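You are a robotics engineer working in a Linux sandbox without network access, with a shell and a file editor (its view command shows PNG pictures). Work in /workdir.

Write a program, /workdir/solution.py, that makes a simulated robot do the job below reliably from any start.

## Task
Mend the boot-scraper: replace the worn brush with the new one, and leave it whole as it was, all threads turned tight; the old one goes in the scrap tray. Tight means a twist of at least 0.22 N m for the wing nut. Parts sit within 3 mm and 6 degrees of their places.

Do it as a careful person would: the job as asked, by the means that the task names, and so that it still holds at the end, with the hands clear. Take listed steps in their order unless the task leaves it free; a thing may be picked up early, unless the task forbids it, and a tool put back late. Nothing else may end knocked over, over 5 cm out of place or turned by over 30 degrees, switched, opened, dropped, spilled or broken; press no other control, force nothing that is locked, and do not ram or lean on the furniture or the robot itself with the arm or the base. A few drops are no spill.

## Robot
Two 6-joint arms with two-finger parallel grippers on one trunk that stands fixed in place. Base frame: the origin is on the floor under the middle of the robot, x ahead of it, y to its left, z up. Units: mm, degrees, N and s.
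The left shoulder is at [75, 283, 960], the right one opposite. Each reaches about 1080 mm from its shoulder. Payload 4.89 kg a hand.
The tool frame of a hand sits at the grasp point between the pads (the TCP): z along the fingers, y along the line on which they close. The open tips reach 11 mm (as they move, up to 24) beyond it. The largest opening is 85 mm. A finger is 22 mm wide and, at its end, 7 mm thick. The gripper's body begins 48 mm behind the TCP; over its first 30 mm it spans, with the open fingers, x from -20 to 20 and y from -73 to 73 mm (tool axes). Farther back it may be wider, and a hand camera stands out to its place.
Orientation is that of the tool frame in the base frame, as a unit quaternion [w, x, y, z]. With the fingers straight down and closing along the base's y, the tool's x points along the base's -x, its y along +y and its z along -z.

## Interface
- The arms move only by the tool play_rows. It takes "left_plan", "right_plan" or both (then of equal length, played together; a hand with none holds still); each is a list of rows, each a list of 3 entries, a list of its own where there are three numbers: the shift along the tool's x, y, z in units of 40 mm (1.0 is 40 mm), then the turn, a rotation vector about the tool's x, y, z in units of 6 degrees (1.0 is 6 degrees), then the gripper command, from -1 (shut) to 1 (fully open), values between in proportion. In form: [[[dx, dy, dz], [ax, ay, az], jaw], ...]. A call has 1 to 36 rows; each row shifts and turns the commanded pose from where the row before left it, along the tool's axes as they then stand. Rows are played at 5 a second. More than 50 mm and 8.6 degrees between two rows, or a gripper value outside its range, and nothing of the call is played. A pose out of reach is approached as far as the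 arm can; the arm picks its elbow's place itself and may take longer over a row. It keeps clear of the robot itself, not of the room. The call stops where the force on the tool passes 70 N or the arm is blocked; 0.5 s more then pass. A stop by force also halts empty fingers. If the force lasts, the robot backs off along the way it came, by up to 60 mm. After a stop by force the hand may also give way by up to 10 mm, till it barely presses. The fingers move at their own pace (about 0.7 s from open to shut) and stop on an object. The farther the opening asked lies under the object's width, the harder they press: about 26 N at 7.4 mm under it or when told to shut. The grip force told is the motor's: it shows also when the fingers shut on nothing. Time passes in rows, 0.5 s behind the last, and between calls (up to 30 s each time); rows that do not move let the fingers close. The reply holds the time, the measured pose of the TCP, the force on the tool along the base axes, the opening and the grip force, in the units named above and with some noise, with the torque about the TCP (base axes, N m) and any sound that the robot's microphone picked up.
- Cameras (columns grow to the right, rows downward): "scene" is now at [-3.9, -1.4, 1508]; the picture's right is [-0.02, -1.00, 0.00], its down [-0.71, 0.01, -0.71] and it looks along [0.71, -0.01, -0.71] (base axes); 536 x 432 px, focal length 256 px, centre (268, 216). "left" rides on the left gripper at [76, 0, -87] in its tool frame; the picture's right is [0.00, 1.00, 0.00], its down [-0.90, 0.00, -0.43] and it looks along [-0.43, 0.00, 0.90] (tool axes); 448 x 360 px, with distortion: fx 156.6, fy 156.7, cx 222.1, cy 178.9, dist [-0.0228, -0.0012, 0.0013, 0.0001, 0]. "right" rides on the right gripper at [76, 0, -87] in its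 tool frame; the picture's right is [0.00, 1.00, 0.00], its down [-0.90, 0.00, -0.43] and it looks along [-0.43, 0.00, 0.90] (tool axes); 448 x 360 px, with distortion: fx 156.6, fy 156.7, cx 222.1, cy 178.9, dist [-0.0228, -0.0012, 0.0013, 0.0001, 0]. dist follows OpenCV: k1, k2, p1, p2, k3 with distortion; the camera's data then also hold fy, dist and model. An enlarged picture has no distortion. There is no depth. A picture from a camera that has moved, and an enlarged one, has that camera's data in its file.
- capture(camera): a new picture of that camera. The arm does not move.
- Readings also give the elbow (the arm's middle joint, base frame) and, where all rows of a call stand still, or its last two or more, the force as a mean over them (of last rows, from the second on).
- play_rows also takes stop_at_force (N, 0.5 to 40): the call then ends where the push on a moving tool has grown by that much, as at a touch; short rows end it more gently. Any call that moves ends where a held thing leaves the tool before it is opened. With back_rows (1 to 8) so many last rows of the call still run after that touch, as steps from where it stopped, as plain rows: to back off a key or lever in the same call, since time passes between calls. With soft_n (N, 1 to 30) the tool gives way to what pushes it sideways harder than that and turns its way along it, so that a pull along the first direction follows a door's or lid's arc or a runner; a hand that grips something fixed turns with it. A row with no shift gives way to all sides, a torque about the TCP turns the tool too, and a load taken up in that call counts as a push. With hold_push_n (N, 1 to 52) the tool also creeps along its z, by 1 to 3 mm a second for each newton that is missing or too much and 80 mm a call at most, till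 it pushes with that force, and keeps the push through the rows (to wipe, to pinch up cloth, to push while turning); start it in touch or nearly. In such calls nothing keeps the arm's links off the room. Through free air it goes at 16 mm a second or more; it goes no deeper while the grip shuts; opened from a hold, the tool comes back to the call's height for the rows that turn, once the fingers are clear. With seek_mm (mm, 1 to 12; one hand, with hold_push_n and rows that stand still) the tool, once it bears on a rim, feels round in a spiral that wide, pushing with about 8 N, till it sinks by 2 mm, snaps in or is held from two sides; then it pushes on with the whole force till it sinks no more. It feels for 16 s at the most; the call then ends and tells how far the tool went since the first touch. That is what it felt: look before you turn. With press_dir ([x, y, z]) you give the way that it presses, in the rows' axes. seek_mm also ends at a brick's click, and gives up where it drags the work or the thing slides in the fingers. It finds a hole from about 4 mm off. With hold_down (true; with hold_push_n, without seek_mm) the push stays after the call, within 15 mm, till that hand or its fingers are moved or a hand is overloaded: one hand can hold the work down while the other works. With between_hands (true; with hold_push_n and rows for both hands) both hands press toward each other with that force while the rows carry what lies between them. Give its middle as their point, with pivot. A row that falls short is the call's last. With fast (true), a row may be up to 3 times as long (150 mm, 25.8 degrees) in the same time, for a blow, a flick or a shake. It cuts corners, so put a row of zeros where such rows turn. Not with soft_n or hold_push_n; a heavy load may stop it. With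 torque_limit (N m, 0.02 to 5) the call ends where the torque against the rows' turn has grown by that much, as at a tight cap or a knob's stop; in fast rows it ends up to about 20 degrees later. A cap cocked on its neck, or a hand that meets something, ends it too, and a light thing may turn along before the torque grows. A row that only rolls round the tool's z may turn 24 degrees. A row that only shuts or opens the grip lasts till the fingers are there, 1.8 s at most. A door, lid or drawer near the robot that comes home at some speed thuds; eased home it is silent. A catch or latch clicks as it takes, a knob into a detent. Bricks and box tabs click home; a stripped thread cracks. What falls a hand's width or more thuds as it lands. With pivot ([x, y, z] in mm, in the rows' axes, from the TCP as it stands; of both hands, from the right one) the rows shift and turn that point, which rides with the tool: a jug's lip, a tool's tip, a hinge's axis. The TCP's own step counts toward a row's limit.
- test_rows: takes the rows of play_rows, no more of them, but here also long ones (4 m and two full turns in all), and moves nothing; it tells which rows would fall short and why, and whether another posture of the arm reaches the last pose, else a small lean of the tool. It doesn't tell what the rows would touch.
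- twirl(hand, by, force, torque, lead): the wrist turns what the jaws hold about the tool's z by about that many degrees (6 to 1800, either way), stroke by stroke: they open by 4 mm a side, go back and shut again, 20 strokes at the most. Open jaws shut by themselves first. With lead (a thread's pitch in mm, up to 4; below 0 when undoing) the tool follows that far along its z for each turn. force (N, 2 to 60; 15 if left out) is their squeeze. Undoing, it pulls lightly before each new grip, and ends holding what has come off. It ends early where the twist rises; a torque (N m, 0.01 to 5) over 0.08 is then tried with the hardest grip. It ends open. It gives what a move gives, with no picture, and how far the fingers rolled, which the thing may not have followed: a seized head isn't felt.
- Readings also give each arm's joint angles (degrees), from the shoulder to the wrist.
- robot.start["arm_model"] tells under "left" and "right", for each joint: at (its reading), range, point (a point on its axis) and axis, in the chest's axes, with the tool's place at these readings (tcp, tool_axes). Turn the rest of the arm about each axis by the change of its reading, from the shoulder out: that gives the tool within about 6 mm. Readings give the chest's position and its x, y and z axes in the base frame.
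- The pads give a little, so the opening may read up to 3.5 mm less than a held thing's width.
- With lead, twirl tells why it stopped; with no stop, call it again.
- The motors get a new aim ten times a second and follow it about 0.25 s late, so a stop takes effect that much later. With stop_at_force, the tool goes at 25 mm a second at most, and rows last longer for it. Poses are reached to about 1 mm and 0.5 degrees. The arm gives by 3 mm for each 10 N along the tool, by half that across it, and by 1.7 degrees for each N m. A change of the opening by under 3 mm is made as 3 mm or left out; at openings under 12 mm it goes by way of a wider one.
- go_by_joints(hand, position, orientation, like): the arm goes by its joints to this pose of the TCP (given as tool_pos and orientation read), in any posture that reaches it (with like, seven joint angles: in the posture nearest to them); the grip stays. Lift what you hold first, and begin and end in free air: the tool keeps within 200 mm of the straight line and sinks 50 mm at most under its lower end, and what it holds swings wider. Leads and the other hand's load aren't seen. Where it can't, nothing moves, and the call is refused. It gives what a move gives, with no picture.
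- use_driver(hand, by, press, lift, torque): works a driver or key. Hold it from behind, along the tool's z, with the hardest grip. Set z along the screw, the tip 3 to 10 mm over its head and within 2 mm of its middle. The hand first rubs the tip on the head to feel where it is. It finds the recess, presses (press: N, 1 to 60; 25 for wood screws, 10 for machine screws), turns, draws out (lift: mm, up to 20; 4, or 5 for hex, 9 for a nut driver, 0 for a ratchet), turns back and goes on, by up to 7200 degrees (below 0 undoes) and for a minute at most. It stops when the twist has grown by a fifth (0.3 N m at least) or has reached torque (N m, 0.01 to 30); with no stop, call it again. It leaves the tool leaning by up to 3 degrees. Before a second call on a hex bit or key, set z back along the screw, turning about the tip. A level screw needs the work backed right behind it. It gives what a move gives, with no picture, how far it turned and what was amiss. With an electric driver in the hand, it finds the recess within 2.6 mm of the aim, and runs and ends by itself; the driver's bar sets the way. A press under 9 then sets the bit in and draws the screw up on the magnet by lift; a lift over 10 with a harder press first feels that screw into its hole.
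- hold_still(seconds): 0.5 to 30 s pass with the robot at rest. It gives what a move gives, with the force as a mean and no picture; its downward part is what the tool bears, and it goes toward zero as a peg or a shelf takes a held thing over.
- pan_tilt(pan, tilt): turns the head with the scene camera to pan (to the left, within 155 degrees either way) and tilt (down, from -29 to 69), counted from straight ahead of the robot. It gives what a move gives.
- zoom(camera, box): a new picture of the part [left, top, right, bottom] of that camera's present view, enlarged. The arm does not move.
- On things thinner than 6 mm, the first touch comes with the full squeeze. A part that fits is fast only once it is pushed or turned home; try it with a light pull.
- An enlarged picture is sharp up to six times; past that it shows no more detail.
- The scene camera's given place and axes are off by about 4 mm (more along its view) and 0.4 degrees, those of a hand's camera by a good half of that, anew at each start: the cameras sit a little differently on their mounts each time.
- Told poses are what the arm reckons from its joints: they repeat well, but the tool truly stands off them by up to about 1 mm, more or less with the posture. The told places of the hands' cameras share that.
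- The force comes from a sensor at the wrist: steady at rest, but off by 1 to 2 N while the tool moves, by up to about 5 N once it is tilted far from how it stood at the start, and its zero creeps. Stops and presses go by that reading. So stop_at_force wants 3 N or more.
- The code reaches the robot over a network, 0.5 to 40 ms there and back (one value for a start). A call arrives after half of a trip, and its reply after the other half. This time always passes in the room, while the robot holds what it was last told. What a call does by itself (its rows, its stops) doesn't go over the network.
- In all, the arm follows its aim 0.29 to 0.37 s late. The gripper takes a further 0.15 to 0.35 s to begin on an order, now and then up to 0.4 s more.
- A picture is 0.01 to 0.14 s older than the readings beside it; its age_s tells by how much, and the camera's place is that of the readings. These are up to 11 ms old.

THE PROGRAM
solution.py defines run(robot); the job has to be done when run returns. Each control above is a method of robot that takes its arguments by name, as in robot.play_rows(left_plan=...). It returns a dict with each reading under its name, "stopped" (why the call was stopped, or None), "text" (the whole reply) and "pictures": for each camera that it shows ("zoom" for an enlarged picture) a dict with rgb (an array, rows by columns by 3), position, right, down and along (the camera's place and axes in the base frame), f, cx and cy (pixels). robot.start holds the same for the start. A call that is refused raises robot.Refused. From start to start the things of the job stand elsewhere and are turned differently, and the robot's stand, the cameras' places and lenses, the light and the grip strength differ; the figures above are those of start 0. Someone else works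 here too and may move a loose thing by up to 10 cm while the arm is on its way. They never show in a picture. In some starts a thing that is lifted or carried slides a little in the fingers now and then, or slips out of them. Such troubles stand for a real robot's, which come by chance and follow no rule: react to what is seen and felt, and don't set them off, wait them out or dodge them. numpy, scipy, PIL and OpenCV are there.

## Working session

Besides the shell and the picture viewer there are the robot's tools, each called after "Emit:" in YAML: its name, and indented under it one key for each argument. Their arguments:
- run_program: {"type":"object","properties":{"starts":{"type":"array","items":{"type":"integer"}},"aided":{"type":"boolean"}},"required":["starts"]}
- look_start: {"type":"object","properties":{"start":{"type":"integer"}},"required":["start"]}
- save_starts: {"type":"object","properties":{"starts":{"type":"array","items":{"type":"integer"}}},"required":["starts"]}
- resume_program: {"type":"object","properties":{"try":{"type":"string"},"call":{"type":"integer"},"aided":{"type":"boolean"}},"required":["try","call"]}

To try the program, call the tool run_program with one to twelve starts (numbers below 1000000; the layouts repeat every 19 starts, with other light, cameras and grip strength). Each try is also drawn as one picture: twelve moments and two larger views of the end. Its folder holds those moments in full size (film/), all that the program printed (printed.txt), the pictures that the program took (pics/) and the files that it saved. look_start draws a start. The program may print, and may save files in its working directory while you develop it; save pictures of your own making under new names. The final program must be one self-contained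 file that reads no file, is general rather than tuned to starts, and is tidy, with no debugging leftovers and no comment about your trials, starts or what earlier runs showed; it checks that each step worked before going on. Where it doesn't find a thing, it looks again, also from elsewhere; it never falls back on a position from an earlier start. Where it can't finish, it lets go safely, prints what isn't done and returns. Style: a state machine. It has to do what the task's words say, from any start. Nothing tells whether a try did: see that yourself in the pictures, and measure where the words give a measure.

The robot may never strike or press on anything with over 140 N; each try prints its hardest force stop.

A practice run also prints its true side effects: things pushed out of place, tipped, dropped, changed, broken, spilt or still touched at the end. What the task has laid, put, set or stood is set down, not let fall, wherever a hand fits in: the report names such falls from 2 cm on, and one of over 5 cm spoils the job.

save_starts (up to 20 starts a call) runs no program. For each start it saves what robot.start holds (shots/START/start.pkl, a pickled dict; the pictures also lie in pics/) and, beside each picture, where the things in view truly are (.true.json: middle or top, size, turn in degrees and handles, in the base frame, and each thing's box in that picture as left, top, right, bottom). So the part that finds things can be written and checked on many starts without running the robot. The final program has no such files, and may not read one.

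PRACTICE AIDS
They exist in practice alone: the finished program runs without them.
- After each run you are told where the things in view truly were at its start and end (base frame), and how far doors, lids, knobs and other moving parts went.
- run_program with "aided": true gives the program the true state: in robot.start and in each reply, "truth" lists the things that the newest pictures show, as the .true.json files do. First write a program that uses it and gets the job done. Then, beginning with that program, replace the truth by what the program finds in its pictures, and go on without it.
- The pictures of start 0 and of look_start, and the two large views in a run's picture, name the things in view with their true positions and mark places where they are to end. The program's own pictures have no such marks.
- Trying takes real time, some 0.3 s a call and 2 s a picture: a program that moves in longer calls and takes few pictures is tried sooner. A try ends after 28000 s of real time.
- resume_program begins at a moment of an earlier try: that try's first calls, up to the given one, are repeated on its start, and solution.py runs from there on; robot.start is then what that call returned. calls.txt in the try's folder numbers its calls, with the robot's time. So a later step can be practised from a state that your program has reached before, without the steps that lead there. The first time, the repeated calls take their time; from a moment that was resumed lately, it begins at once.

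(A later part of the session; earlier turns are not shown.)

```bash
cd /workdir && cat src/fr_grips.py src/g_sight.py
```

```text
# ---------------------------------------------------------------- makeshift grips

MOST_LEAN = 65
PAD_SPOTS = sorted(itertools.product((19, 13, 9, 6, 4, 2.5), (0, -5, 5, -8, 8)),      # from the tip and the middle
                   key=lambda spot: (-min(spot[0], 11 - abs(spot[1])), abs(spot[1]) - spot[0]))


@dataclass
class Grip:
    tool: np.ndarray
    in_hand: np.ndarray
    width: float
    cost: float

    @property
    def opening(self):
        return min(self.width + 12, OPEN)


def way_out(tool):
    """The steepest way up along the pads."""
    way = UP - tool[2, 1] * tool[:3, 1]
    return way / np.linalg.norm(way)


def hand_frames(part):
    """The tool at each pinch's point, at all leans. A pinch that is nearly level may also be taken level."""
    for point, axis, width in part.kind.pinches:
        middle = apply(part.at, point)
        hinge, angle = tipping(part.at[:3, axis], UP)
        slope = angle - 90
        for righted in [0] * int(abs(slope) < 50) + [slope] * int(3 < abs(slope) < 30):
            at = pose(middle, righted * hinge) @ pose(-middle) @ part.at
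            for sign, lean in itertools.product((1, -1), range(-60, 61, 6)):
                tool = pose(middle)
                tool[:3, :3] = np.column_stack([-sign * hinge, sign * at[:3, axis], np.cross(at[:3, axis], hinge)])
                tool = tool @ pose(turn=(0, lean, 0))
                cost = 0.4 * (np.linalg.norm(point - part.shape.centre) + abs(righted) + tilt_of(tool @ DOWN))
                yield Grip(tool, inverse(tool) @ at, width, cost)


def deepest_grip(part, frame, relief):
    """The frame, shifted to get as much of the pads on the part as there is room for; None if there is none."""
    arm, width, opening = part.arm, frame.width, frame.opening
    for depth, aside in PAD_SPOTS:
        shift = pose((aside, 0, depth - fingertip_reach(width)))
        tool = frame.tool @ shift
        if arm.fits(tool, width, relief) and arm.reaches(tool) and arm.reaches(at_height(tool, 170)):
            way_in = [shifted(tool, *back * way_out(tool)) for back in (0, 12, 25, 45, 70, 110)]
            hands = [(inverse(frame.in_hand) @ shift, width + 3)] + [(inverse(part.at) @ at, opening) for at in way_in]
            if (all(arm.fits(at, opening, relief) for at in way_in) and
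                    all(gap(apply(at, hand_shape(size).points), part.shape.solids).min() > 0.5 for at, size in hands)):
                return Grip(tool, inverse(shift) @ frame.in_hand, width, frame.cost + 1.5 * (19 - depth + abs(aside)))
    return None


def way_down(part, grip):
    """How the part, held like this, is best let go over the origin: its pose, and how far that is from ideal."""
    in_hand, hand = grip.in_hand, hand_shape(grip.opening).corners
    load, centre = apply(in_hand, part.shape.corners), apply(in_hand, part.shape.centre)
    for rank, (up, tolerance) in enumerate(part.kind.rests):
        axis, angle = tipping(in_hand[:3, :3] @ up, -UP)
        for tipped in range(0, tolerance + 1, 5):
            lean = max(angle - tipped, 0)
            tool = DOWN @ pose(turn=lean * axis)
            foot = apply(tool, load)[:, 2].min()
            lowest = min(apply(tool, hand)[:, 2].min() + 1, apply(tool, CAMERA_MIDDLE)[2] - CAMERA_RADIUS - 1)
            fall = apply(tool, centre)[2] - foot + ((part.shape.corners - part.shape.centre) @ up).min()
            if lean <= MOST_LEAN and lowest > foot - 2 and fall < 16:
                at = shifted(tool, *-apply(tool, centre)[:2], -foot) @ in_hand
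                return at, 100 * min(rank, 1) + tipped + 0.3 * lean
    return None, np.inf


def makeshift_grips(part, relief, overreach):
    """The grips in which the part can be taken and let go again, the best first; close ones by chance."""
    grips = filter(None, (deepest_grip(part, frame, relief) for frame in hand_frames(part)))
    rated = [(grip.cost + way_down(part, grip)[1] + 3 * overreach(grip.tool) + RANDOM.uniform(0, 6), grip) for grip in grips]
    return [grip for cost, grip in sorted(rated, key=lambda pair: pair[0]) if cost < np.inf]


# ---------------------------------------------------------------- seeing where things are

EDGE_MATCH = 0.4
PATTERN_MATCH = 0.3
FOUND = 0.65                # of edges and colours together
STUD = stud_shape()


class Workplace:
    """The arms, the things, and the ways of finding out where the things are."""

    def __init__(self, robot):
        self.robot = robot
        self.arms = left, right = Arm(robot, "left"), Arm(robot, "right")
        self.scraper = Thing("boot-scraper", scraper_shape(), 360, 0.55)
        self.tray = Thing("scrap tray", tray_shape(), 180, 0.45)
        self.worn = Part("worn brush", BRUSH, brush_shape("grey", "dark"), left, 0, PLATE_TOP)
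        self.new = Part("new brush", BRUSH, brush_shape("wood", "gold"), right, 0, PLATE_TOP, "bench")
        self.blocks = {arm.sign: Part(f"{arm.side} side brush", BLOCK, block_shape(), arm, arm.sign,
                                      BLOCK_TOP - BLOCK_HEIGHT) for arm in self.arms}
        self.nuts = {arm.sign: Part(f"{arm.side} wing nut", NUT, nut_shape(), arm, arm.sign, BLOCK_TOP)
                     for arm in self.arms}
        self.parts = [self.worn, self.new, *self.blocks.values(), *self.nuts.values()]

    def seat(self, part):
        return self.scraper.at @ part.seat

    def stud(self, side):
        return self.scraper.at @ pose((0, side * STUD_OFFSET, STUD_TOP))

    def note_stud(self, side, at):
        """Shifts the scraper so that this stud stands at the pose."""
        self.scraper.at = shifted(self.scraper.at, *(at[:2, 3] - self.stud(side)[:2, 3]))

    def on_a_stud(self, part):
        holes = apply(part.at, part.kind.holes)
        return any(np.hypot(*(hole - self.stud(side)[:3, 3])[:2]) < 5 and hole[2] < STUD_TOP + 1
                   for hole in holes for side in (1, -1)) and tilt_of(part.at) < 10

    def relief(self, without, swell=3):
        """The relief of all that is known to stand on the bench, but for one part."""
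        known = [(thing.shape, thing.at) for thing in (self.scraper, self.tray)]
        known += [(part.shape, self.seat(part) if part.where == "seat" else part.at)
                  for part in self.parts if part is not without and part.where in ("seat", "bench", "tray")]
        return Relief(known, swell)

    def overreach(self, arm, tool):
        """How far the arm gets into the space behind the scraper, where other things stand."""
        x, y, z = apply(inverse(self.scraper.at), np.vstack(
            [apply(tool, hand_shape(OPEN).corners)] + [middle + (radius, 0, 0) for middle, radius in arm.joints(tool)])).T
        return float(((x - 95 - 0.25 * z) * (np.abs(y) < 330) * (z < 340)).max().clip(0))

    def rest(self, arm):
        """Takes the hand out of the other hand's way and out of the head's view; a load stays over the bench."""
        if not arm.resting:
            x, y = (480, 0) if self.scraper.at is None else (480, self.scraper.at[1, 3])
            if arm.held:
                arm.travel(shifted(arm.tool, *((self.scraper.at[0, 3] - 80, y + arm.sign * 420, 200) - arm.tool[:3, 3])))
            else:
                arm.travel(pose((x, y + arm.sign * 420, 0)) @ hand_pose(340))
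            arm.resting = True

    # rough places

    def head_plans(self, middle, halves, cell):
        """Maps from the head's camera: as it stands, then turned."""
        corners = np.array([(middle[0] + x * halves[0], middle[1] + y * halves[1], 0)
                            for x in (-1, 1) for y in (-1, 1)])
        for pan in (None, 0, 25, -25):
            for arm in self.arms:
                self.rest(arm)
            if pan is not None:
                self.robot.pan_tilt(pan=pan, tilt=45)
            bench = np.mean([arm.bench for arm in self.arms])
            box = View(self.robot.capture(camera="scene")["pictures"]["scene"], bench).box_round(corners, 30)
            yield Plan(View(self.robot.zoom(camera="scene", box=box)["pictures"]["zoom"], bench), middle, halves, cell)

    def plans_round(self, thing, arm):
        """Maps of the bench round the thing's last place: from the hand, the head, and the hand elsewhere."""
        middle, cell = thing.at[:2, 3].copy(), min(thing.shape.spacing, 3.0) + 0.5
        half = 150 + np.linalg.norm(thing.shape.corners[:, :2], axis=1).max()

        def from_hand(x, y):
            tool = arm.tool if arm.held else hand_pose(0)
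            x = min(middle[0] + x, self.scraper.at[0, 3] + 40) - (140 if arm.held else 0)
            arm.travel(arm.within_reach(shifted(tool, *((x, middle[1] + y, 250) - tool[:3, 3]))))
            return Plan(arm.look(), middle, (half, half), cell)

        yield from_hand(0, 0)
        yield next(self.head_plans(middle, (half, half), cell))
        for y in (140, -140):
            yield from_hand(-40, y)

    def find(self, thing, plan):
        """Takes the thing's rough place from the map, if the map shows it."""
        yaws = np.arange(-60, 61, 3) if thing is self.scraper else np.arange(0, thing.period, 4)
        at, score = plan.find(thing.shape, yaws)
        if score > thing.likeness:
            thing.at, thing.measured = at, False
        return score > thing.likeness

    def sight(self, thing, arm, close_look):
        """Measures by `close_look`; where that does not see what it expects, searches for the thing first."""
        if not (thing.measured and close_look()):
            thing.measured, last = False, thing.at
            if not any(self.find(thing, plan) and close_look() for plan in self.plans_round(thing, arm)):
                thing.at = last
                raise Trouble(f"the {thing.name} is not to be seen")
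            thing.measured = True

    # lost parts

    def views_of(self, arm, middle, halves, places, height):
        """Pictures of a box from places round it, with the empty hand."""
        corners = middle + np.array(list(itertools.product((-1, 1), repeat=3))) * halves
        views = []
        for x, y in middle[:2] + places:
            arm.travel(arm.within_reach(pose((min(x + 76, self.scraper.at[0, 3] + 30), y, 0)) @ hand_pose(height)))
            views.append(arm.look(corners))
        return views

    def guesses(self, part, relief):
        """Poses at which a lost part may lie: on its studs, then by its colours in ever wider views."""
        arm, shape, last = part.arm, part.shape, apply(part.at, part.shape.centre)
        if part.kind is BRUSH and distance(part.at, self.seat(part)) < 20:
            yield self.seat(part)
        for shift in ((0, 0), (-30, 280 * arm.sign), (-30, -280 * arm.sign), (-60, 0)):
            middle, halves = np.array([*last[:2] + shift, 60]), np.array([230, 230, 60])
            views = self.views_of(arm, middle, halves, [(-120, 110), (-120, -110), (0, 0)], max(arm.safe_height(), 230))
            clues, tried = [Clues(view, shape, relief) for view in views], []
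            for _ in range(2):
                at, likeness = likely_poses(shape, clues, relief, middle, halves, tried)[0]
                if likeness > 0:
                    tried.append(apply(at, shape.centre))
                    yield at

    def make_out(self, part, guess, relief):
        """Looks closely for the part about the guess; returns its pose if it is there."""
        arm, shape, middle = part.arm, part.shape, apply(guess, part.shape.centre)
        corners = apply(guess, shape.corners)
        height = max(corners[:, 2].max() + 50, 160)
        views = self.views_of(arm, middle, np.ptp(corners, axis=0) / 2 + 12, [(0, -110), (-130, 0), (0, 110)], height)
        at, matched = fit_freely(shape, guess, views)
        if part.kind is BRUSH and matched > 0.55 and distance(at, self.seat(part)) < 4 and tilt_of(at) < 7:
            return at
        clues = [Clues(view, shape, relief) for view in views]
        starts = likely_poses(shape, clues, relief, middle, 0.5 * shape.radius + 8)[::3]
        fits = [(at, matched)] + [fit_freely(shape, start, views) for start, _ in starts]
        poses, matches = np.array([at for at, _ in fits]), np.array([matched for _, matched in fits])
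        merits = matches + likeness_of(shape, Rotation.from_matrix(poses[:, :3, :3]), (poses @ [*shape.centre, 1])[:, :3],
                                       clues, relief, 400)
        return poses[merits.argmax()] if merits.max() > FOUND else None

    # close looks

    def look_at(self, thing, arm, tool_for, reach=10.0, turn=6.0, rise=0.0):
        """Measures the thing from the tool pose that `tool_for` gives for its place; tells whether it is there."""
        for _ in range(3):
            arm.travel(arm.within_reach(tool_for()))
            view = arm.look(thing.corners(), reach)
            at, matched = measure(thing.shape, thing.at, view, (reach, reach, rise, 0, 0, turn))
            if matched < EDGE_MATCH:
                return False
            near = distance(at, thing.at) < 0.7 * reach and angle_between(at, thing.at) < max(0.8 * turn, 4)
            thing.at = at
            if near or turn >= thing.period / 2:
                return True
        return False

    def look_at_stud(self, side, arm, tool):
        """Measures a stud's tip from the robot's side, past what the hand holds."""
        aside = -60 * self.scraper.at[:3, 0]
        arm.travel(arm.aimed_at(tool, self.stud(side)[:3, 3], 45, aside))
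        block, tip, reach = self.blocks[side], self.stud(side), 10.0
        if block.where == "seat":
            seat = self.seat(block)
            view = arm.look(apply(seat, block.shape.corners[:8]), reach)
            at, matched = measure(block.shape, seat, view, (reach, reach, 0, 0, 0, 5))
            if matched < EDGE_MATCH:
                return False
            tip, reach = at_height(at, STUD_TOP), 2.5
        tip, matched = measure(STUD, tip, arm.look(apply(tip, STUD.corners), reach), (reach, reach, 0, 0, 0, 0))
        if matched < EDGE_MATCH:
            return False
        self.note_stud(side, tip)
        return True

    def look_at_studs(self, arm, tool):
        """Measures both studs, and with them the scraper's turn."""
        tips = {}
        for side in (arm.sign, -arm.sign):
            if not self.look_at_stud(side, arm, tool):
                return False
            tips[side] = self.stud(side)[:3, 3]
        line = tips[1] - tips[-1]
        if abs(np.linalg.norm(line) - 2 * STUD_OFFSET) > 2:
            return False
        middle = (tips[1] + tips[-1]) / 2
        self.scraper.at = upright((*middle[:2], 0), np.degrees(np.arctan2(-line[0], line[1])))
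        return True

    def view_of_load(self, part):
        return part.arm.look(apply(part.arm.tool @ part.in_hand, part.shape.corners), 8, past_load=False)

    def fit_load(self, part, start, view, pitch, roll=0.0):
        spread = (3, 0.4, 3, 0.5, pitch, 0.3 + roll / 3)
        return fit_edges(part.shape, start, [view], spread, part.arm.tool, (2.5, 1.6, 1.0, 0.7, 0.5, 0.4, 0.4))

    def learn_tufts(self, part):
        """Notes how the bristles look while the gripped brush still lies flat."""
        view = self.view_of_load(part)
        at, matched = self.fit_load(part, part.arm.tool @ part.in_hand, view, 0)
        if matched < EDGE_MATCH:
            raise Trouble(f"the {part.name} cannot be made out between the fingers")
        part.in_hand, part.tufts = inverse(part.arm.tool) @ at, Tufts(view, at)

    def look_at_load(self, part):
        """Measures how the part sits between the fingers; tells whether it could."""
        tool, view = part.arm.tool, self.view_of_load(part)
        roll = 28 if part.kind is NUT and part.arm.width < NUT.width - 10 else 6 if part.kind is NUT else 0
        for ranges in ((2.5, 0, 2, 0, 2, roll), (14, 0, 12, 0, 20, min(roll, 6))):
            at, matched = self.fit_load(part, search_edges(part.shape, tool @ part.in_hand, view, ranges, tool),
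                                        view, 3, roll)
            if part.tufts and matched > EDGE_MATCH:
                for reach in (15, 2):
                    at, likeness = part.tufts.pitched(view, at, reach)
                    at, matched = self.fit_load(part, at, view, 0)
                matched *= likeness > PATTERN_MATCH
            if matched > EDGE_MATCH:
                part.in_hand = inverse(tool) @ at
                return True
        return False

    def calibrate(self, arm):
        """Learns how the camera sits on the hand from views round the side brush, and the bench's height by touch."""
        block, nut = self.blocks[arm.sign], self.nuts[arm.sign]
        arm.grip(OPEN)

        def views_round():
            block.at, views, places = self.seat(block), [], []
            arm.mount[:] = 0
            for yaw, ahead in ((90, 0), (0, 0), (-90, 0), (-90, 45)):
                tool = self.scraper.at @ pose((0, arm.sign * STUD_OFFSET, 0)) @ hand_pose(TRAVEL_HEIGHT + 8, yaw)
                arm.travel(arm.within_reach(tool @ pose((-ahead / 2, -ahead, 0))))
                views.append(arm.look(block.corners()[:8], 12))
                at, matched = measure(block.shape, block.at, views[-1], (14, 14, 0, 0, 0, 4))
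                if matched < EDGE_MATCH / 2:
                    return None
                places.append(at)
            block.at = shifted(places[0], *((places[2][:3, 3] - places[0][:3, 3]) / 2))
            arm.mount[:3] = (block.at[:3, 3] - places[0][:3, 3]) @ views[0].told[:3, :3]
            return views if fit(views) else None

        def fit(views):
            block.at, matched = fit_edges(block.shape, block.at, views, (3, 3, 0, 0, 0, 2), None,
                                          (4, 3, 2, 1.2, 0.8, 0.5, 0.4), (2.5, 2.5, 2.5, 0.25, 0.25, 0.25))
            return matched > EDGE_MATCH

        seen = []
        self.sight(self.scraper, arm, lambda: seen.append(views_round()) or seen[-1])
        views = seen[-1]
        nut.at, matched = measure(nut.shape, at_height(block.at, BLOCK_TOP), views[1], (2, 2, 0, 0, 0, 90))
        if matched < EDGE_MATCH:
            raise Trouble(f"the {nut.name} is not on its side brush")
        self.scraper.at = upright(self.scraper.at[:3, 3], yaw_of(block.at @ inverse(block.seat)))
        self.note_stud(arm.sign, nut.at)
        straddle = min((nut.at @ hand_pose(fingertip_reach(32), yaw) for yaw in (0, 180)),
                       key=lambda tool: abs(arm.twist(tool)))
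        arm.travel(at_height(straddle, TRAVEL_HEIGHT + 8))
        arm.grip(32.0)
        arm.move(shifted(straddle, z=12), 15)
        if not arm.feel(shifted(straddle, z=-12), 3):
            raise Trouble(f"the fingers did not touch the {block.name}")
        error = arm.tool[2, 3] - straddle[2, 3]
        arm.bench += error
        for view in views:
            view.told[2, 3] -= error
        arm.mount[:3] += error * views[0].told[2, :3]
        arm.move(shifted(arm.tool, z=8))
        arm.calibrated = fit(views)
        if not arm.calibrated:
            raise Trouble(f"the {arm.side} camera's views do not agree")
```

```bash
cd /workdir && sed -n 1,290p src/h_job.py
```

```text
# ---------------------------------------------------------------- the job

TIGHT = 0.38                # N m; well over the least that counts as tight
GATE = 192.0                # from the scraper's middle, along the line of the studs
LOWEST_CARRY = 50.0
TRIES = 10                  # for each step of the agenda


class Job(Workplace):
    """The state machine. Each state is a method that returns the next state."""

    def __init__(self, robot):
        super().__init__(robot)
        nuts, blocks = self.nuts, self.blocks
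        self.agenda = [(nuts[1], "bench"), (nuts[-1], "bench"), (blocks[-1], "bench"), (blocks[1], "bench"),
                       (self.worn, "tray"), (self.new, "seat"),
                       (blocks[-1], "seat"), (blocks[1], "seat"), (nuts[1], "seat"), (nuts[-1], "seat")]
        self.troubles = 0

    @property
    def part(self):
        return self.agenda[0][0]

    @property
    def goal(self):
        return self.agenda[0][1]

    @property
    def arm(self):
        return self.part.arm

    def run(self, state):
        while state:
            try:
                state = state()
            except Trouble as trouble:
                print(f"{state.__name__}: {trouble}")
                self.troubles += 1
                state = self.recover if self.troubles < TRIES else self.give_up

    # ---- states

    def survey(self):
        """Finds the scraper, the tray and the new brush with the head's camera."""
        middle, halves = (800, 0), (400, 800)
        self.find(self.scraper, Plan(View(self.robot.start["pictures"]["scene"], BENCH_HEIGHT), middle, halves, 5))
        missing = [self.scraper, self.tray, self.new]
        for plan in self.head_plans(middle, halves, 5):
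            missing = [thing for thing in missing if not self.find(thing, plan)]
            if not missing:
                return self.choose
        print("Not to be found: " + ", ".join(thing.name for thing in missing))
        return self.give_up

    def choose(self):
        """Picks the state that brings the agenda's first part nearer to its goal."""
        while self.agenda and self.part.where == self.goal:
            self.agenda.pop(0)
            self.troubles = 0
        if not self.agenda:
            return self.finish
        if self.troubles >= TRIES:
            return self.give_up
        for arm in self.arms:
            if arm is not self.arm:
                self.rest(arm)
        if not self.arm.calibrated:
            return self.learn_camera
        where = self.part.where
        self.arm.tallest = self.part.top()
        if where == "lost":
            return self.search
        if where in ("bench", "astray") and self.grip_for(self.part, self.part.at) is None:
            return self.take_anyhow
        if (self.goal == "bench" or where == "askew") and self.part.parking is None:
            return self.find_parking
        if where == "askew":
            return self.set_right
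        if where == "hand":
            return self.put_on if self.goal == "seat" else self.lay_down
        if self.part.kind is NUT and where in ("seat", "thread"):
            return self.reach_nut
        return self.pick_up

    def learn_camera(self):
        """Calibrates the hand's camera, and measures with it what lies on its side of the bench."""
        arm = self.arm
        if arm is self.new.arm:
            self.calibrate(arm)
            self.sight(self.new, arm, lambda: self.look_at(self.new, arm, lambda: self.over(self.new, 200)))
        else:
            self.calibrate(arm)
            self.sight_tray()
        return self.choose

    def find_parking(self):
        part = self.part
        for plan in self.bench_plans(part):
            part.parking = self.parking_for(part, plan, part.grip if part.where == "askew" else None)
            if part.parking is not None:
                return self.choose
        raise Trouble(f"there is no bare place for the {part.name}")

    def reach_nut(self):
        """Finds a nut on its stud and brings the open fingers down beside it."""
        nut, arm = self.part, self.arm
        arm.grip(HUB_OPENING)
        self.sight_nut(nut)
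        hub = self.hub_grip(nut)
        arm.travel(at_height(hub, arm.tool[2, 3]))
        if arm.feel(hub, 8, 5):
            raise Trouble(f"the fingers met something beside the {nut.name}")
        return self.screw_on if self.goal == "seat" else self.unscrew

    def unscrew(self):
        nut, arm = self.part, self.arm
        for _ in range(20):
            stroke = self.take_hub(nut)
            arm.play(arm.roll_rows(stroke, pitch=THREAD_PITCH))
            self.note_turn(nut, stroke)
            if not arm.feel(shifted(arm.tool, z=10), 5):
                self.hold(nut, inverse(hand_pose(HUB_GRIP_HEIGHT)))
                return self.choose
        raise Trouble(f"the {nut.name} does not come off")

    def pick_up(self):
        """Takes an upright part in its usual grip, after a look at where it is to go."""
        part, arm, kind = self.part, self.arm, self.part.kind
        arm.grip(OPEN)
        if self.goal == "tray":
            self.sight_tray()
        elif self.goal == "seat" and not self.on_a_stud(part):
            self.sight_studs(part)
        self.sight_part(part)
        grip = self.grip_for(part, part.at)
        if grip is None:
            raise Trouble(f"the usual grip on the {part.name} cannot be taken")
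        tool = part.at @ grip
        arm.travel(arm.within_reach(at_height(tool, arm.tool[2, 3])))
        arm.grip(kind.opening)
        arm.move(at_height(tool, part.corners()[:, 2].max() + 30), 25)
        self.take(part, tool, inverse(grip), kind.width)
        if kind is BRUSH:
            self.learn_tufts(part)
        if self.on_a_stud(part):
            self.slide(part, STUD_TOP + 8)
        return self.choose

    def lay_down(self):
        """Sets the part on the bench or into the tray."""
        part, arm = self.part, self.arm
        self.look_at_load(part)
        if self.goal == "tray":
            place = self.tray_place()
            arm.travel(at_height(place @ inverse(part.in_hand), arm.safe_height()))
        else:
            place = self.turned_for(part, part.parking, 0)
            self.carry(part, place @ inverse(part.in_hand))
        self.set_down(part, place, self.goal)
        self.sight_part(part)
        return self.choose

    def put_on(self):
        """Brings the part over its stud or studs."""
        part, arm = self.part, self.arm
        if part.kind is BRUSH:
            self.swing(part)
        else:
            self.carry(part, self.over_seat(part, 0))
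        arm.travel(self.over_seat(part, STUD_TOP + 9))
        if not self.look_at_load(part):
            raise Trouble(f"the {part.name} cannot be made out between the fingers")
        part.at = self.seat(part)
        return self.start_thread if part.kind is NUT else self.slide_down

    def slide_down(self):
        """Works a brush over the studs' tips and shoulders, then lowers it to its seat."""
        part, arm = self.part, self.arm
        for level in (STUD_TOP, STUD_SHOULDER):
            for radius in (1.3, 1.8, 2.4):
                arm.move(self.over_seat(part, level + 1.5), 4)
                arm.wiggle(self.over_seat(part, level - 4), radius)
                if self.look_at_load(part) and part.feet().max() < level - 2.2:
                    break
            else:
                raise Trouble(f"the {part.name} does not go over a stud")
        height = part.seat[2, 3]
        self.slide(part, height + 5)
        if not arm.feel(self.over_seat(part, height - 8), part.kind.press):
            raise Trouble(f"the {part.name} did not come down on its seat")
        self.let_go(part, "seat")
        self.sight_part(part)
        return self.choose

    def start_thread(self):
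        """Sets the nut on the stud's tip, turns it under a light push, and pulls to try the thread."""
        nut, arm = self.part, self.arm
        arm.move(self.over_seat(nut, STUD_TOP + 3), 4)
        if not arm.feel(self.over_seat(nut, STUD_TOP - 5), 3):
            raise Trouble(f"the {nut.name} missed its stud")
        nut.at = upright(self.stud(nut.stud)[:3, 3], yaw_of(arm.tool @ nut.in_hand))
        arm.play(arm.roll_rows(180, 15), hold_push_n=4)
        if not arm.feel(shifted(arm.tool, z=10), 8):
            raise Trouble(f"the thread did not take the {nut.name}")
        self.note_turn(nut, 180)
        arm.held, nut.where = None, "thread"
        return self.screw_on

    def screw_on(self):
        """Runs the nut down until it bears, slowly for the last turn."""
        nut, arm = self.part, self.arm
        for _ in range(16):
            stroke = self.take_hub(nut)
            before, step = arm.twist(arm.tool), 10 if nut.at[2, 3] > BLOCK_TOP + THREAD_PITCH else 5
            bears = arm.play(arm.roll_rows(stroke, step, THREAD_PITCH), torque_limit=0.2)
            self.note_turn(nut, before - arm.twist(arm.tool))
            if bears:
                return self.tighten
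        raise Trouble(f"the {nut.name} does not come to bear")

    def tighten(self):
        """Turns on in small steps until the twist is reached, and looks that the nut sits on the side brush."""
        nut, arm = self.part, self.arm
        if arm.twist(arm.tool) < 70 - WRIST_TURN:
            self.take_hub(nut)
        twists = [0.0, 0.0]
        while min(twists[-2:]) < TIGHT:
            if len(twists) > 40 or arm.twist(arm.tool) < -WRIST_TURN or len(twists) > 12 and max(twists) < 0.12:
                raise Trouble(f"the {nut.name} does not get tight")
            twists.append(arm.wring(4 if twists[-1] < 0.2 else 2 if twists[-1] < TIGHT else 0.5))
        arm.grip(HUB_OPENING)
        self.sight_nut(nut)
        if nut.at[2, 3] > BLOCK_TOP + 2.5:
            raise Trouble(f"the {nut.name} stands over its seat")
        nut.where = "seat"
        print(f"The {nut.name} is tight: {max(twists):.2f} N m.")
        return self.choose

    def search(self):
        """Looks for a part that has fallen or is not where it was left."""
        part, arm = self.part, self.arm
        arm.grip(OPEN)
        relief = self.relief(part, 1)
        for guess in self.guesses(part, relief):
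            at = self.make_out(part, guess, relief)
            if at is not None:
                part.at, part.where = at, "astray"
                if part.kind is NUT and self.on_a_stud(part) and at[2, 3] < STUD_TOP - 2.5:
                    part.where = "thread"
                elif tilt_of(at) < 5 and at[2, 3] < 2.5:
                    part.at = at_height(levelled(at), 0)
                    part.where = "bench" if distance(at, self.usual_parking(part)) < 40 else "astray"
                return self.choose
        print(f"The {part.name} is not to be found.")
        return self.give_up

    def take_anyhow(self):
        """Takes a part that the usual grip cannot, in a way that lets it be set down better."""
        part, arm = self.part, self.arm
        self.troubles += 1
        grips = makeshift_grips(part, self.relief(part), lambda tool: self.overreach(arm, tool))
        for plan in self.bench_plans(part) if grips else ():
            for part.grip in grips[:8]:
                part.parking = self.parking_for(part, plan, part.grip)
                if part.parking is not None:
                    tool = part.grip.tool
                    arm.grip(part.grip.opening)
                    arm.travel(shifted(tool, *70 * way_out(tool)))
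                    self.take(part, tool, part.grip.in_hand, part.grip.width)
                    part.where = "askew"
                    if arm.feel(shifted(arm.tool, z=45), 15, 4):
                        raise Trouble(f"the {part.name} is caught on something")
                    return self.choose
        part.where = "lost"
        raise Trouble(f"the fingers cannot get at the {part.name}")

    def set_right(self):
        """Lets a part in a makeshift grip settle on the bench, to be looked at afresh."""
        part, arm = self.part, self.arm
        arm.travel(shifted(part.parking @ inverse(part.in_hand), z=60))
        self.set_down(part, part.parking, "lost")
        return self.choose

    def recover(self):
        """Lifts the hand clear, with the part if it still has it, to go on with a fresh look."""
        part, arm = self.part, self.arm
        if self.scraper.at is None or self.tray.at is None or self.new.at is None:
            return self.survey
        part.parking = None
        if not arm.held:
```

```bash
cd /workdir && sed -n 290,560p src/h_job.py
```

```text
        if not arm.held:
            arm.grip(min(max(arm.opening, arm.width + 20), OPEN))
        elif part.where == "hand":
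            self.look_at_load(part)
            part.at = arm.tool @ part.in_hand
            if self.on_a_stud(part):
                self.slide(part, STUD_TOP + 8)
        arm.feel(arm.within_reach(at_height(arm.tool, max(arm.safe_height(), arm.tool[2, 3]))), 15, 5)
        if part.where == "hand" and self.goal == "seat":
            self.sight_studs(part)
        return self.choose

    def give_up(self):
        """Sets down what is held, takes the hands away and tells what is left."""
        for arm in self.arms:
            try:
                if arm.held:
                    arm.travel(shifted(arm.tool, *(self.usual_parking(arm.held)[:2, 3] - arm.tool[:2, 3])))
                    arm.feel(at_height(arm.tool, 10), 4, 3)
                    self.let_go(arm.held, "lost")
                self.rest(arm)
            except Trouble as trouble:
                print(f"give_up: {trouble}")
        print("Not done: " + "; ".join(f"{part.name} to the {goal}" for part, goal in self.agenda))

    def finish(self):
        for arm in self.arms:
            self.rest(arm)
        print("Done: the new brush is in, both wing nuts are tight and the worn brush is in the scrap tray.")

    # ---- helpers of the states

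    def hold(self, part, in_hand):
        part.arm.held, part.arm.tallest = part, STUD_TOP
        part.where, part.in_hand, part.tufts = "hand", in_hand, None

    def take(self, part, tool, in_hand, width):
        """Brings the open fingers down round the part and shuts them. If that fails, the part counts as lost."""
        if part.where != "seat":
            part.where = "lost"
        if part.arm.feel(tool, 10, 5) and np.linalg.norm(part.arm.tool[:3, 3] - tool[:3, 3]) > 2.5:
            raise Trouble(f"the fingers met something beside the {part.name}")
        part.arm.shut_on(width, part.name)
        self.hold(part, in_hand)

    def set_down(self, part, place, where):
        arm = part.arm
        for height in (45, 8):
            if part.where == "hand":
                self.look_at_load(part)
            if arm.feel(shifted(place, z=height) @ inverse(part.in_hand), 6, 5):
                raise Trouble(f"something is in the way of the {part.name}")
        if not arm.feel(shifted(place, z=-14) @ inverse(part.in_hand), part.kind.press):
            raise Trouble(f"the {part.name} did not come down on its place")
        part.at, part.parking = place, None
        self.let_go(part, where)

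    def let_go(self, part, where):
        arm = part.arm
        opening = part.grip.opening if part.where == "askew" else part.kind.opening
        arm.held, part.where = None, where
        arm.grip(opening)
        arm.move(arm.within_reach(shifted(arm.tool, *max(part.kind.hover, 35) * way_out(arm.tool))), 25)

    def turned_for(self, part, place, yaw):
        """Of the like ways in which the held part can lie at the place, the one that turns the hand nearest to `yaw`."""
        ways = [place @ upright((0, 0, 0), turn) for turn in range(0, 360, part.period)]
        return min(ways, key=lambda way: abs(wrap(yaw_of(way @ inverse(part.in_hand) @ DOWN) - yaw)))

    def over_seat(self, part, height):
        """The tool that holds the part in line with its seat, with its foot at the height."""
        return self.turned_for(part, at_height(self.seat(part), height), part.hand_yaw) @ inverse(part.in_hand)

    def slide(self, part, height):
        """Takes the held part along its studs to a height, and levels it on the way whenever it has tipped."""
        arm = part.arm
        for _ in range(8):
            now = arm.tool @ part.in_hand
            if np.abs(part.feet() - height).max() < 2.5:
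                return
            level = self.turned_for(part, at_height(levelled(part.at), now[2, 3]), yaw_of(arm.tool @ DOWN))
            if tilt_of(now) > 1.5:
                arm.move(level @ inverse(part.in_hand))
            arm.feel(shifted(level, z=np.clip(height - now[2, 3], -45, 45)) @ inverse(part.in_hand), 10, 4)
            self.look_at_load(part)
        raise Trouble(f"the {part.name} sticks on a stud")

    def grip_for(self, part, at, relief=None):
        """The usual grip on the part at a pose, as the tool in the part's axes; None if that cannot be taken.

        It is as upright as the arm's reach allows, there and over the part's seat.
        """
        arm, kind = part.arm, part.kind
        if tilt_of(at) > 10:
            return None
        lift, relief = STUD_TOP + 9, relief or self.relief(part)
        yaws = sorted(kind.grip_yaws, key=lambda yaw: abs(wrap(yaw_of(at) + yaw - 20 * arm.sign)))
        for lean, yaw in itertools.product(kind.leans, yaws):
            grip = hand_pose(kind.grip_height, yaw, lean)
            places = [at, at_height(at, lift)]
            if self.goal == "seat" and kind is not NUT:
                seat = at_height(self.seat(part), lift)
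                places.append(seat if kind is BLOCK else seat @ upright((0, 0, 0), 90 + 90 * arm.sign - yaw))
            if all(arm.reaches(place @ grip) for place in places) and (
                    distance(at, self.seat(part)) < 5 or arm.fits(at @ grip, kind.opening, relief)):
                return grip
        return None

    def usual_parking(self, part):
        x, y = part.kind.parking
        return self.scraper.at @ upright((x, y * part.arm.sign, 0), yaw_of(part.seat))

    def bench_plans(self, part):
        """Maps of the bench round the part's usual parking place."""
        arm, wish = part.arm, self.usual_parking(part)[:3, 3]
        for aside in ((0, 0), (-30, 100 * arm.sign), (-60, -60 * arm.sign)):
            tool = at_height(arm.tool if arm.held else hand_pose(0), max(arm.safe_height(), 150 + part.shape.radius))
            arm.travel(arm.aimed_at(tool, wish, 40, aside))
            yield Plan(arm.look(), wish[:2], (240, 300), 2.5)

    def parking_for(self, part, plan, grip):
        """The part's pose at the bare place nearest to its usual one, for the usual or a makeshift grip."""
        arm, relief, wish = part.arm, self.relief(part), self.usual_parking(part)
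        if grip:
            lying, room = way_down(part, grip)[0], part.kind.room + 15
            ways = sorted((upright((0, 0, 0), yaw) @ lying for yaw in range(0, 360, 20)),
                          key=lambda way: 0.1 * abs(arm.twist(pose(wish[:3, 3]) @ way @ inverse(grip.in_hand)))
                          - 10 * way[:2, 2] @ (-0.5, arm.sign))
        else:
            ways, room = [upright((0, 0, 0), yaw_of(wish))], part.kind.room
        x, y = (np.arange(-150, 31, 5), np.arange(-400, 401, 5))
        shifts = np.array([(dx, dy, 0) for dx in x for dy in y])
        spots = wish[:3, 3] + shifts[np.argsort(np.linalg.norm(shifts, axis=1))]
        spots = spots[spots[:, 0] > self.scraper.at[0, 3] - 150]
        outlines = [apply(way, part.shape.points[::max(1, len(part.shape.points) // 200)]) for way in ways]
        bare = np.stack([plan.room(spots[:, None] + outline).min(1) >= room for outline in outlines], 1)
        for spot, way in np.argwhere(bare)[:600]:
            at = pose(spots[spot]) @ ways[way]
            if grip and not self.can_let_go(arm, at, grip, relief):
                continue
            settled = at_height(levelled(at), 0)
            if part.kind is BLOCK and self.new.where == "bench" and distance(at, self.new.at) < 113:
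                continue
            if tilt_of(at) > 50 or self.grip_for(part, settled, relief) is not None:
                return at
        return None

    def can_let_go(self, arm, at, grip, relief):
        tool = at @ inverse(grip.in_hand)
        way = arm.way_to(at_height(tool, 170), 60, start=at_height(grip.tool, 170))
        return (arm.fits(shifted(tool, z=3), grip.opening, relief) and all(arm.reaches(step) for step in [tool, *way])
                and self.overreach(arm, tool) == 0
                and max(self.overreach(arm, step) for step in way) <= self.overreach(arm, at_height(grip.tool, 170)))

    def carry(self, part, goal):
        """Takes a nut or side brush to over the goal, no higher than it has to be.

        It leaves and nears its stud along the line of the studs, where a fall would not take it off the bench.
        """
        arm, relief, seat = part.arm, self.relief(part, 9), self.seat(part)
        points = np.vstack([hand_shape(round(arm.width)).points, apply(part.in_hand, part.shape.points)])
        gate = apply(self.scraper.at, (0, arm.sign * GATE, 0)) - (goal @ part.in_hand)[:3, 3]
        by_gate = (distance(arm.tool, seat) < 30) != (distance(goal, seat) < 30)
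        for stop in [shifted(goal, *gate)] * by_gate + [goal]:
            way = [at_height(tool, 0) for tool in (arm.tool, *arm.way_to(stop, 8))]
            height = 8 + max(-relief.clearance(apply(tool, points)).min() for tool in way)
            height = max(height, LOWEST_CARRY - (way[-1] @ part.in_hand)[2, 3])
            if abs(height - arm.tool[2, 3]) > 2 and arm.feel(at_height(arm.tool, height), 8, 5):
                raise Trouble(f"something is in the way of the {part.name}")
            arm.move(at_height(stop, height), 20)

    def swing(self, part):
        """Takes the new brush into line with the studs; it is turned clear of whatever stands behind them."""
        arm, tool = part.arm, self.over_seat(part, STUD_TOP + 9)
        arm.rise()
        if distance(arm.tool, tool) > 30:
            arm.move(arm.within_reach(shifted(arm.tool, x=tool[0, 3] - 10 - arm.tool[0, 3])), 30)
            arm.move(arm.within_reach(shifted(tool, *(arm.tool[:2, 3] - tool[:2, 3]))))

    def over(self, thing, height):
        return pose((*thing.at[:2, 3], 0)) @ hand_pose(height)

    def sight_part(self, part):
        """Measures a part on its seat or elsewhere; one that is not where it should be counts as lost."""
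        arm, seated = part.arm, part.where == "seat"

        def look():
            part.at = self.seat(part) if seated else part.at
            grip = self.grip_for(part, part.at)
            grip = hand_pose(part.kind.grip_height, part.kind.grip_yaws[0]) if grip is None else grip
            return self.look_at(part, arm, lambda: shifted(part.at @ grip, z=part.kind.hover))

        if seated and part.kind is BRUSH:
            self.sight_studs(part)
            part.at = self.seat(part)
        elif seated:
            self.sight(self.scraper, arm, look)
            self.note_stud(part.stud, part.at)
        elif not look():
            part.where = "lost"
            raise Trouble(f"the {part.name} is not where it was left")

    def sight_studs(self, part):
        """Measures the part's stud or studs, with the hand turned as it is for putting the part on."""
        arm = part.arm
        tool = at_height(self.over_seat(part, 0) if arm.held else hand_pose(0, part.hand_yaw), arm.safe_height())
        self.sight(self.scraper, arm,
                   lambda: self.look_at_stud(part.stud, arm, tool) if part.stud else self.look_at_studs(arm, tool))

    def sight_tray(self):
        tray, arm = self.tray, self.arm
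        self.sight(tray, arm, lambda: self.look_at(tray, arm, lambda: self.over(tray, 230), reach=14))

    def tray_place(self):
        """Where the worn brush is to lie; the tray is measured again from over it, before the brush is turned."""
        part, arm, tray = self.part, self.arm, self.tray
        arm.rise()
        self.sight(tray, arm, lambda: self.look_at(
            tray, arm, lambda: shifted(arm.tool, *(tray.at[:2, 3] - (arm.tool @ part.in_hand)[:2, 3])), reach=14))
        return self.turned_for(part, at_height(tray.at, TRAY_FLOOR), 0)

    def sight_nut(self, nut):
        """Measures a nut on its stud, by way of the side brush under it."""
        arm, block = nut.arm, self.blocks[nut.stud]

        def look():
            block.at = self.seat(block)
            tool = arm.tool if distance(arm.tool, block.at) < 20 else self.over(block, 0)
            return self.look_at(block, arm, lambda: shifted(tool, *(at_height(block.at, 160)[:3, 3] - tool[:3, 3])))

        self.sight(self.scraper, arm, look)
        start = at_height(block.at, BLOCK_TOP + 3)
        view = arm.look(apply(start, nut.shape.corners), 10)
        nut.at, matched = measure(nut.shape, start, view, (2.5, 2.5, 3.5, 0, 0, 90))
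        if matched < EDGE_MATCH:
            nut.where = "lost"
            raise Trouble(f"the {nut.name} is not on its stud")
        self.note_stud(nut.stud, nut.at)

    def hub_grip(self, nut):
        """The tool across the nut's hub, turned so that the wrist has most of a half turn to give."""
        way = 1 if self.goal == "seat" else -1
        tools = [nut.at @ hand_pose(HUB_GRIP_HEIGHT, yaw) for yaw in (0, 180)]
        return max((tool for tool in tools if abs(nut.arm.twist(tool)) <= WRIST_TURN),
                   key=lambda tool: way * nut.arm.twist(tool))

    def take_hub(self, nut):
        """Opens, turns back and grips the nut's hub; returns the stroke that the wrist then has to give."""
        arm, hub = nut.arm, self.hub_grip(nut)
        arm.grip(HUB_OPENING)
        back = arm.twist(arm.tool) - arm.twist(hub)
        arm.play(arm.rows_along(arm.way_to(hub @ pose(turn=(0, 0, -back)), 10)) + arm.roll_rows(back))
        arm.shut_on(HUB_WIDTH, nut.name)
        way = 1 if self.goal == "seat" else -1
        return way * min(180, WRIST_TURN + way * arm.twist(hub))

    def note_turn(self, nut, angle):
        height = max(nut.at[2, 3] - THREAD_PITCH * angle / 360, BLOCK_TOP)
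        nut.at = at_height(nut.at @ upright((0, 0, 0), -angle), height)


def run(robot):
    job = Job(robot)
    job.run(job.survey)
```

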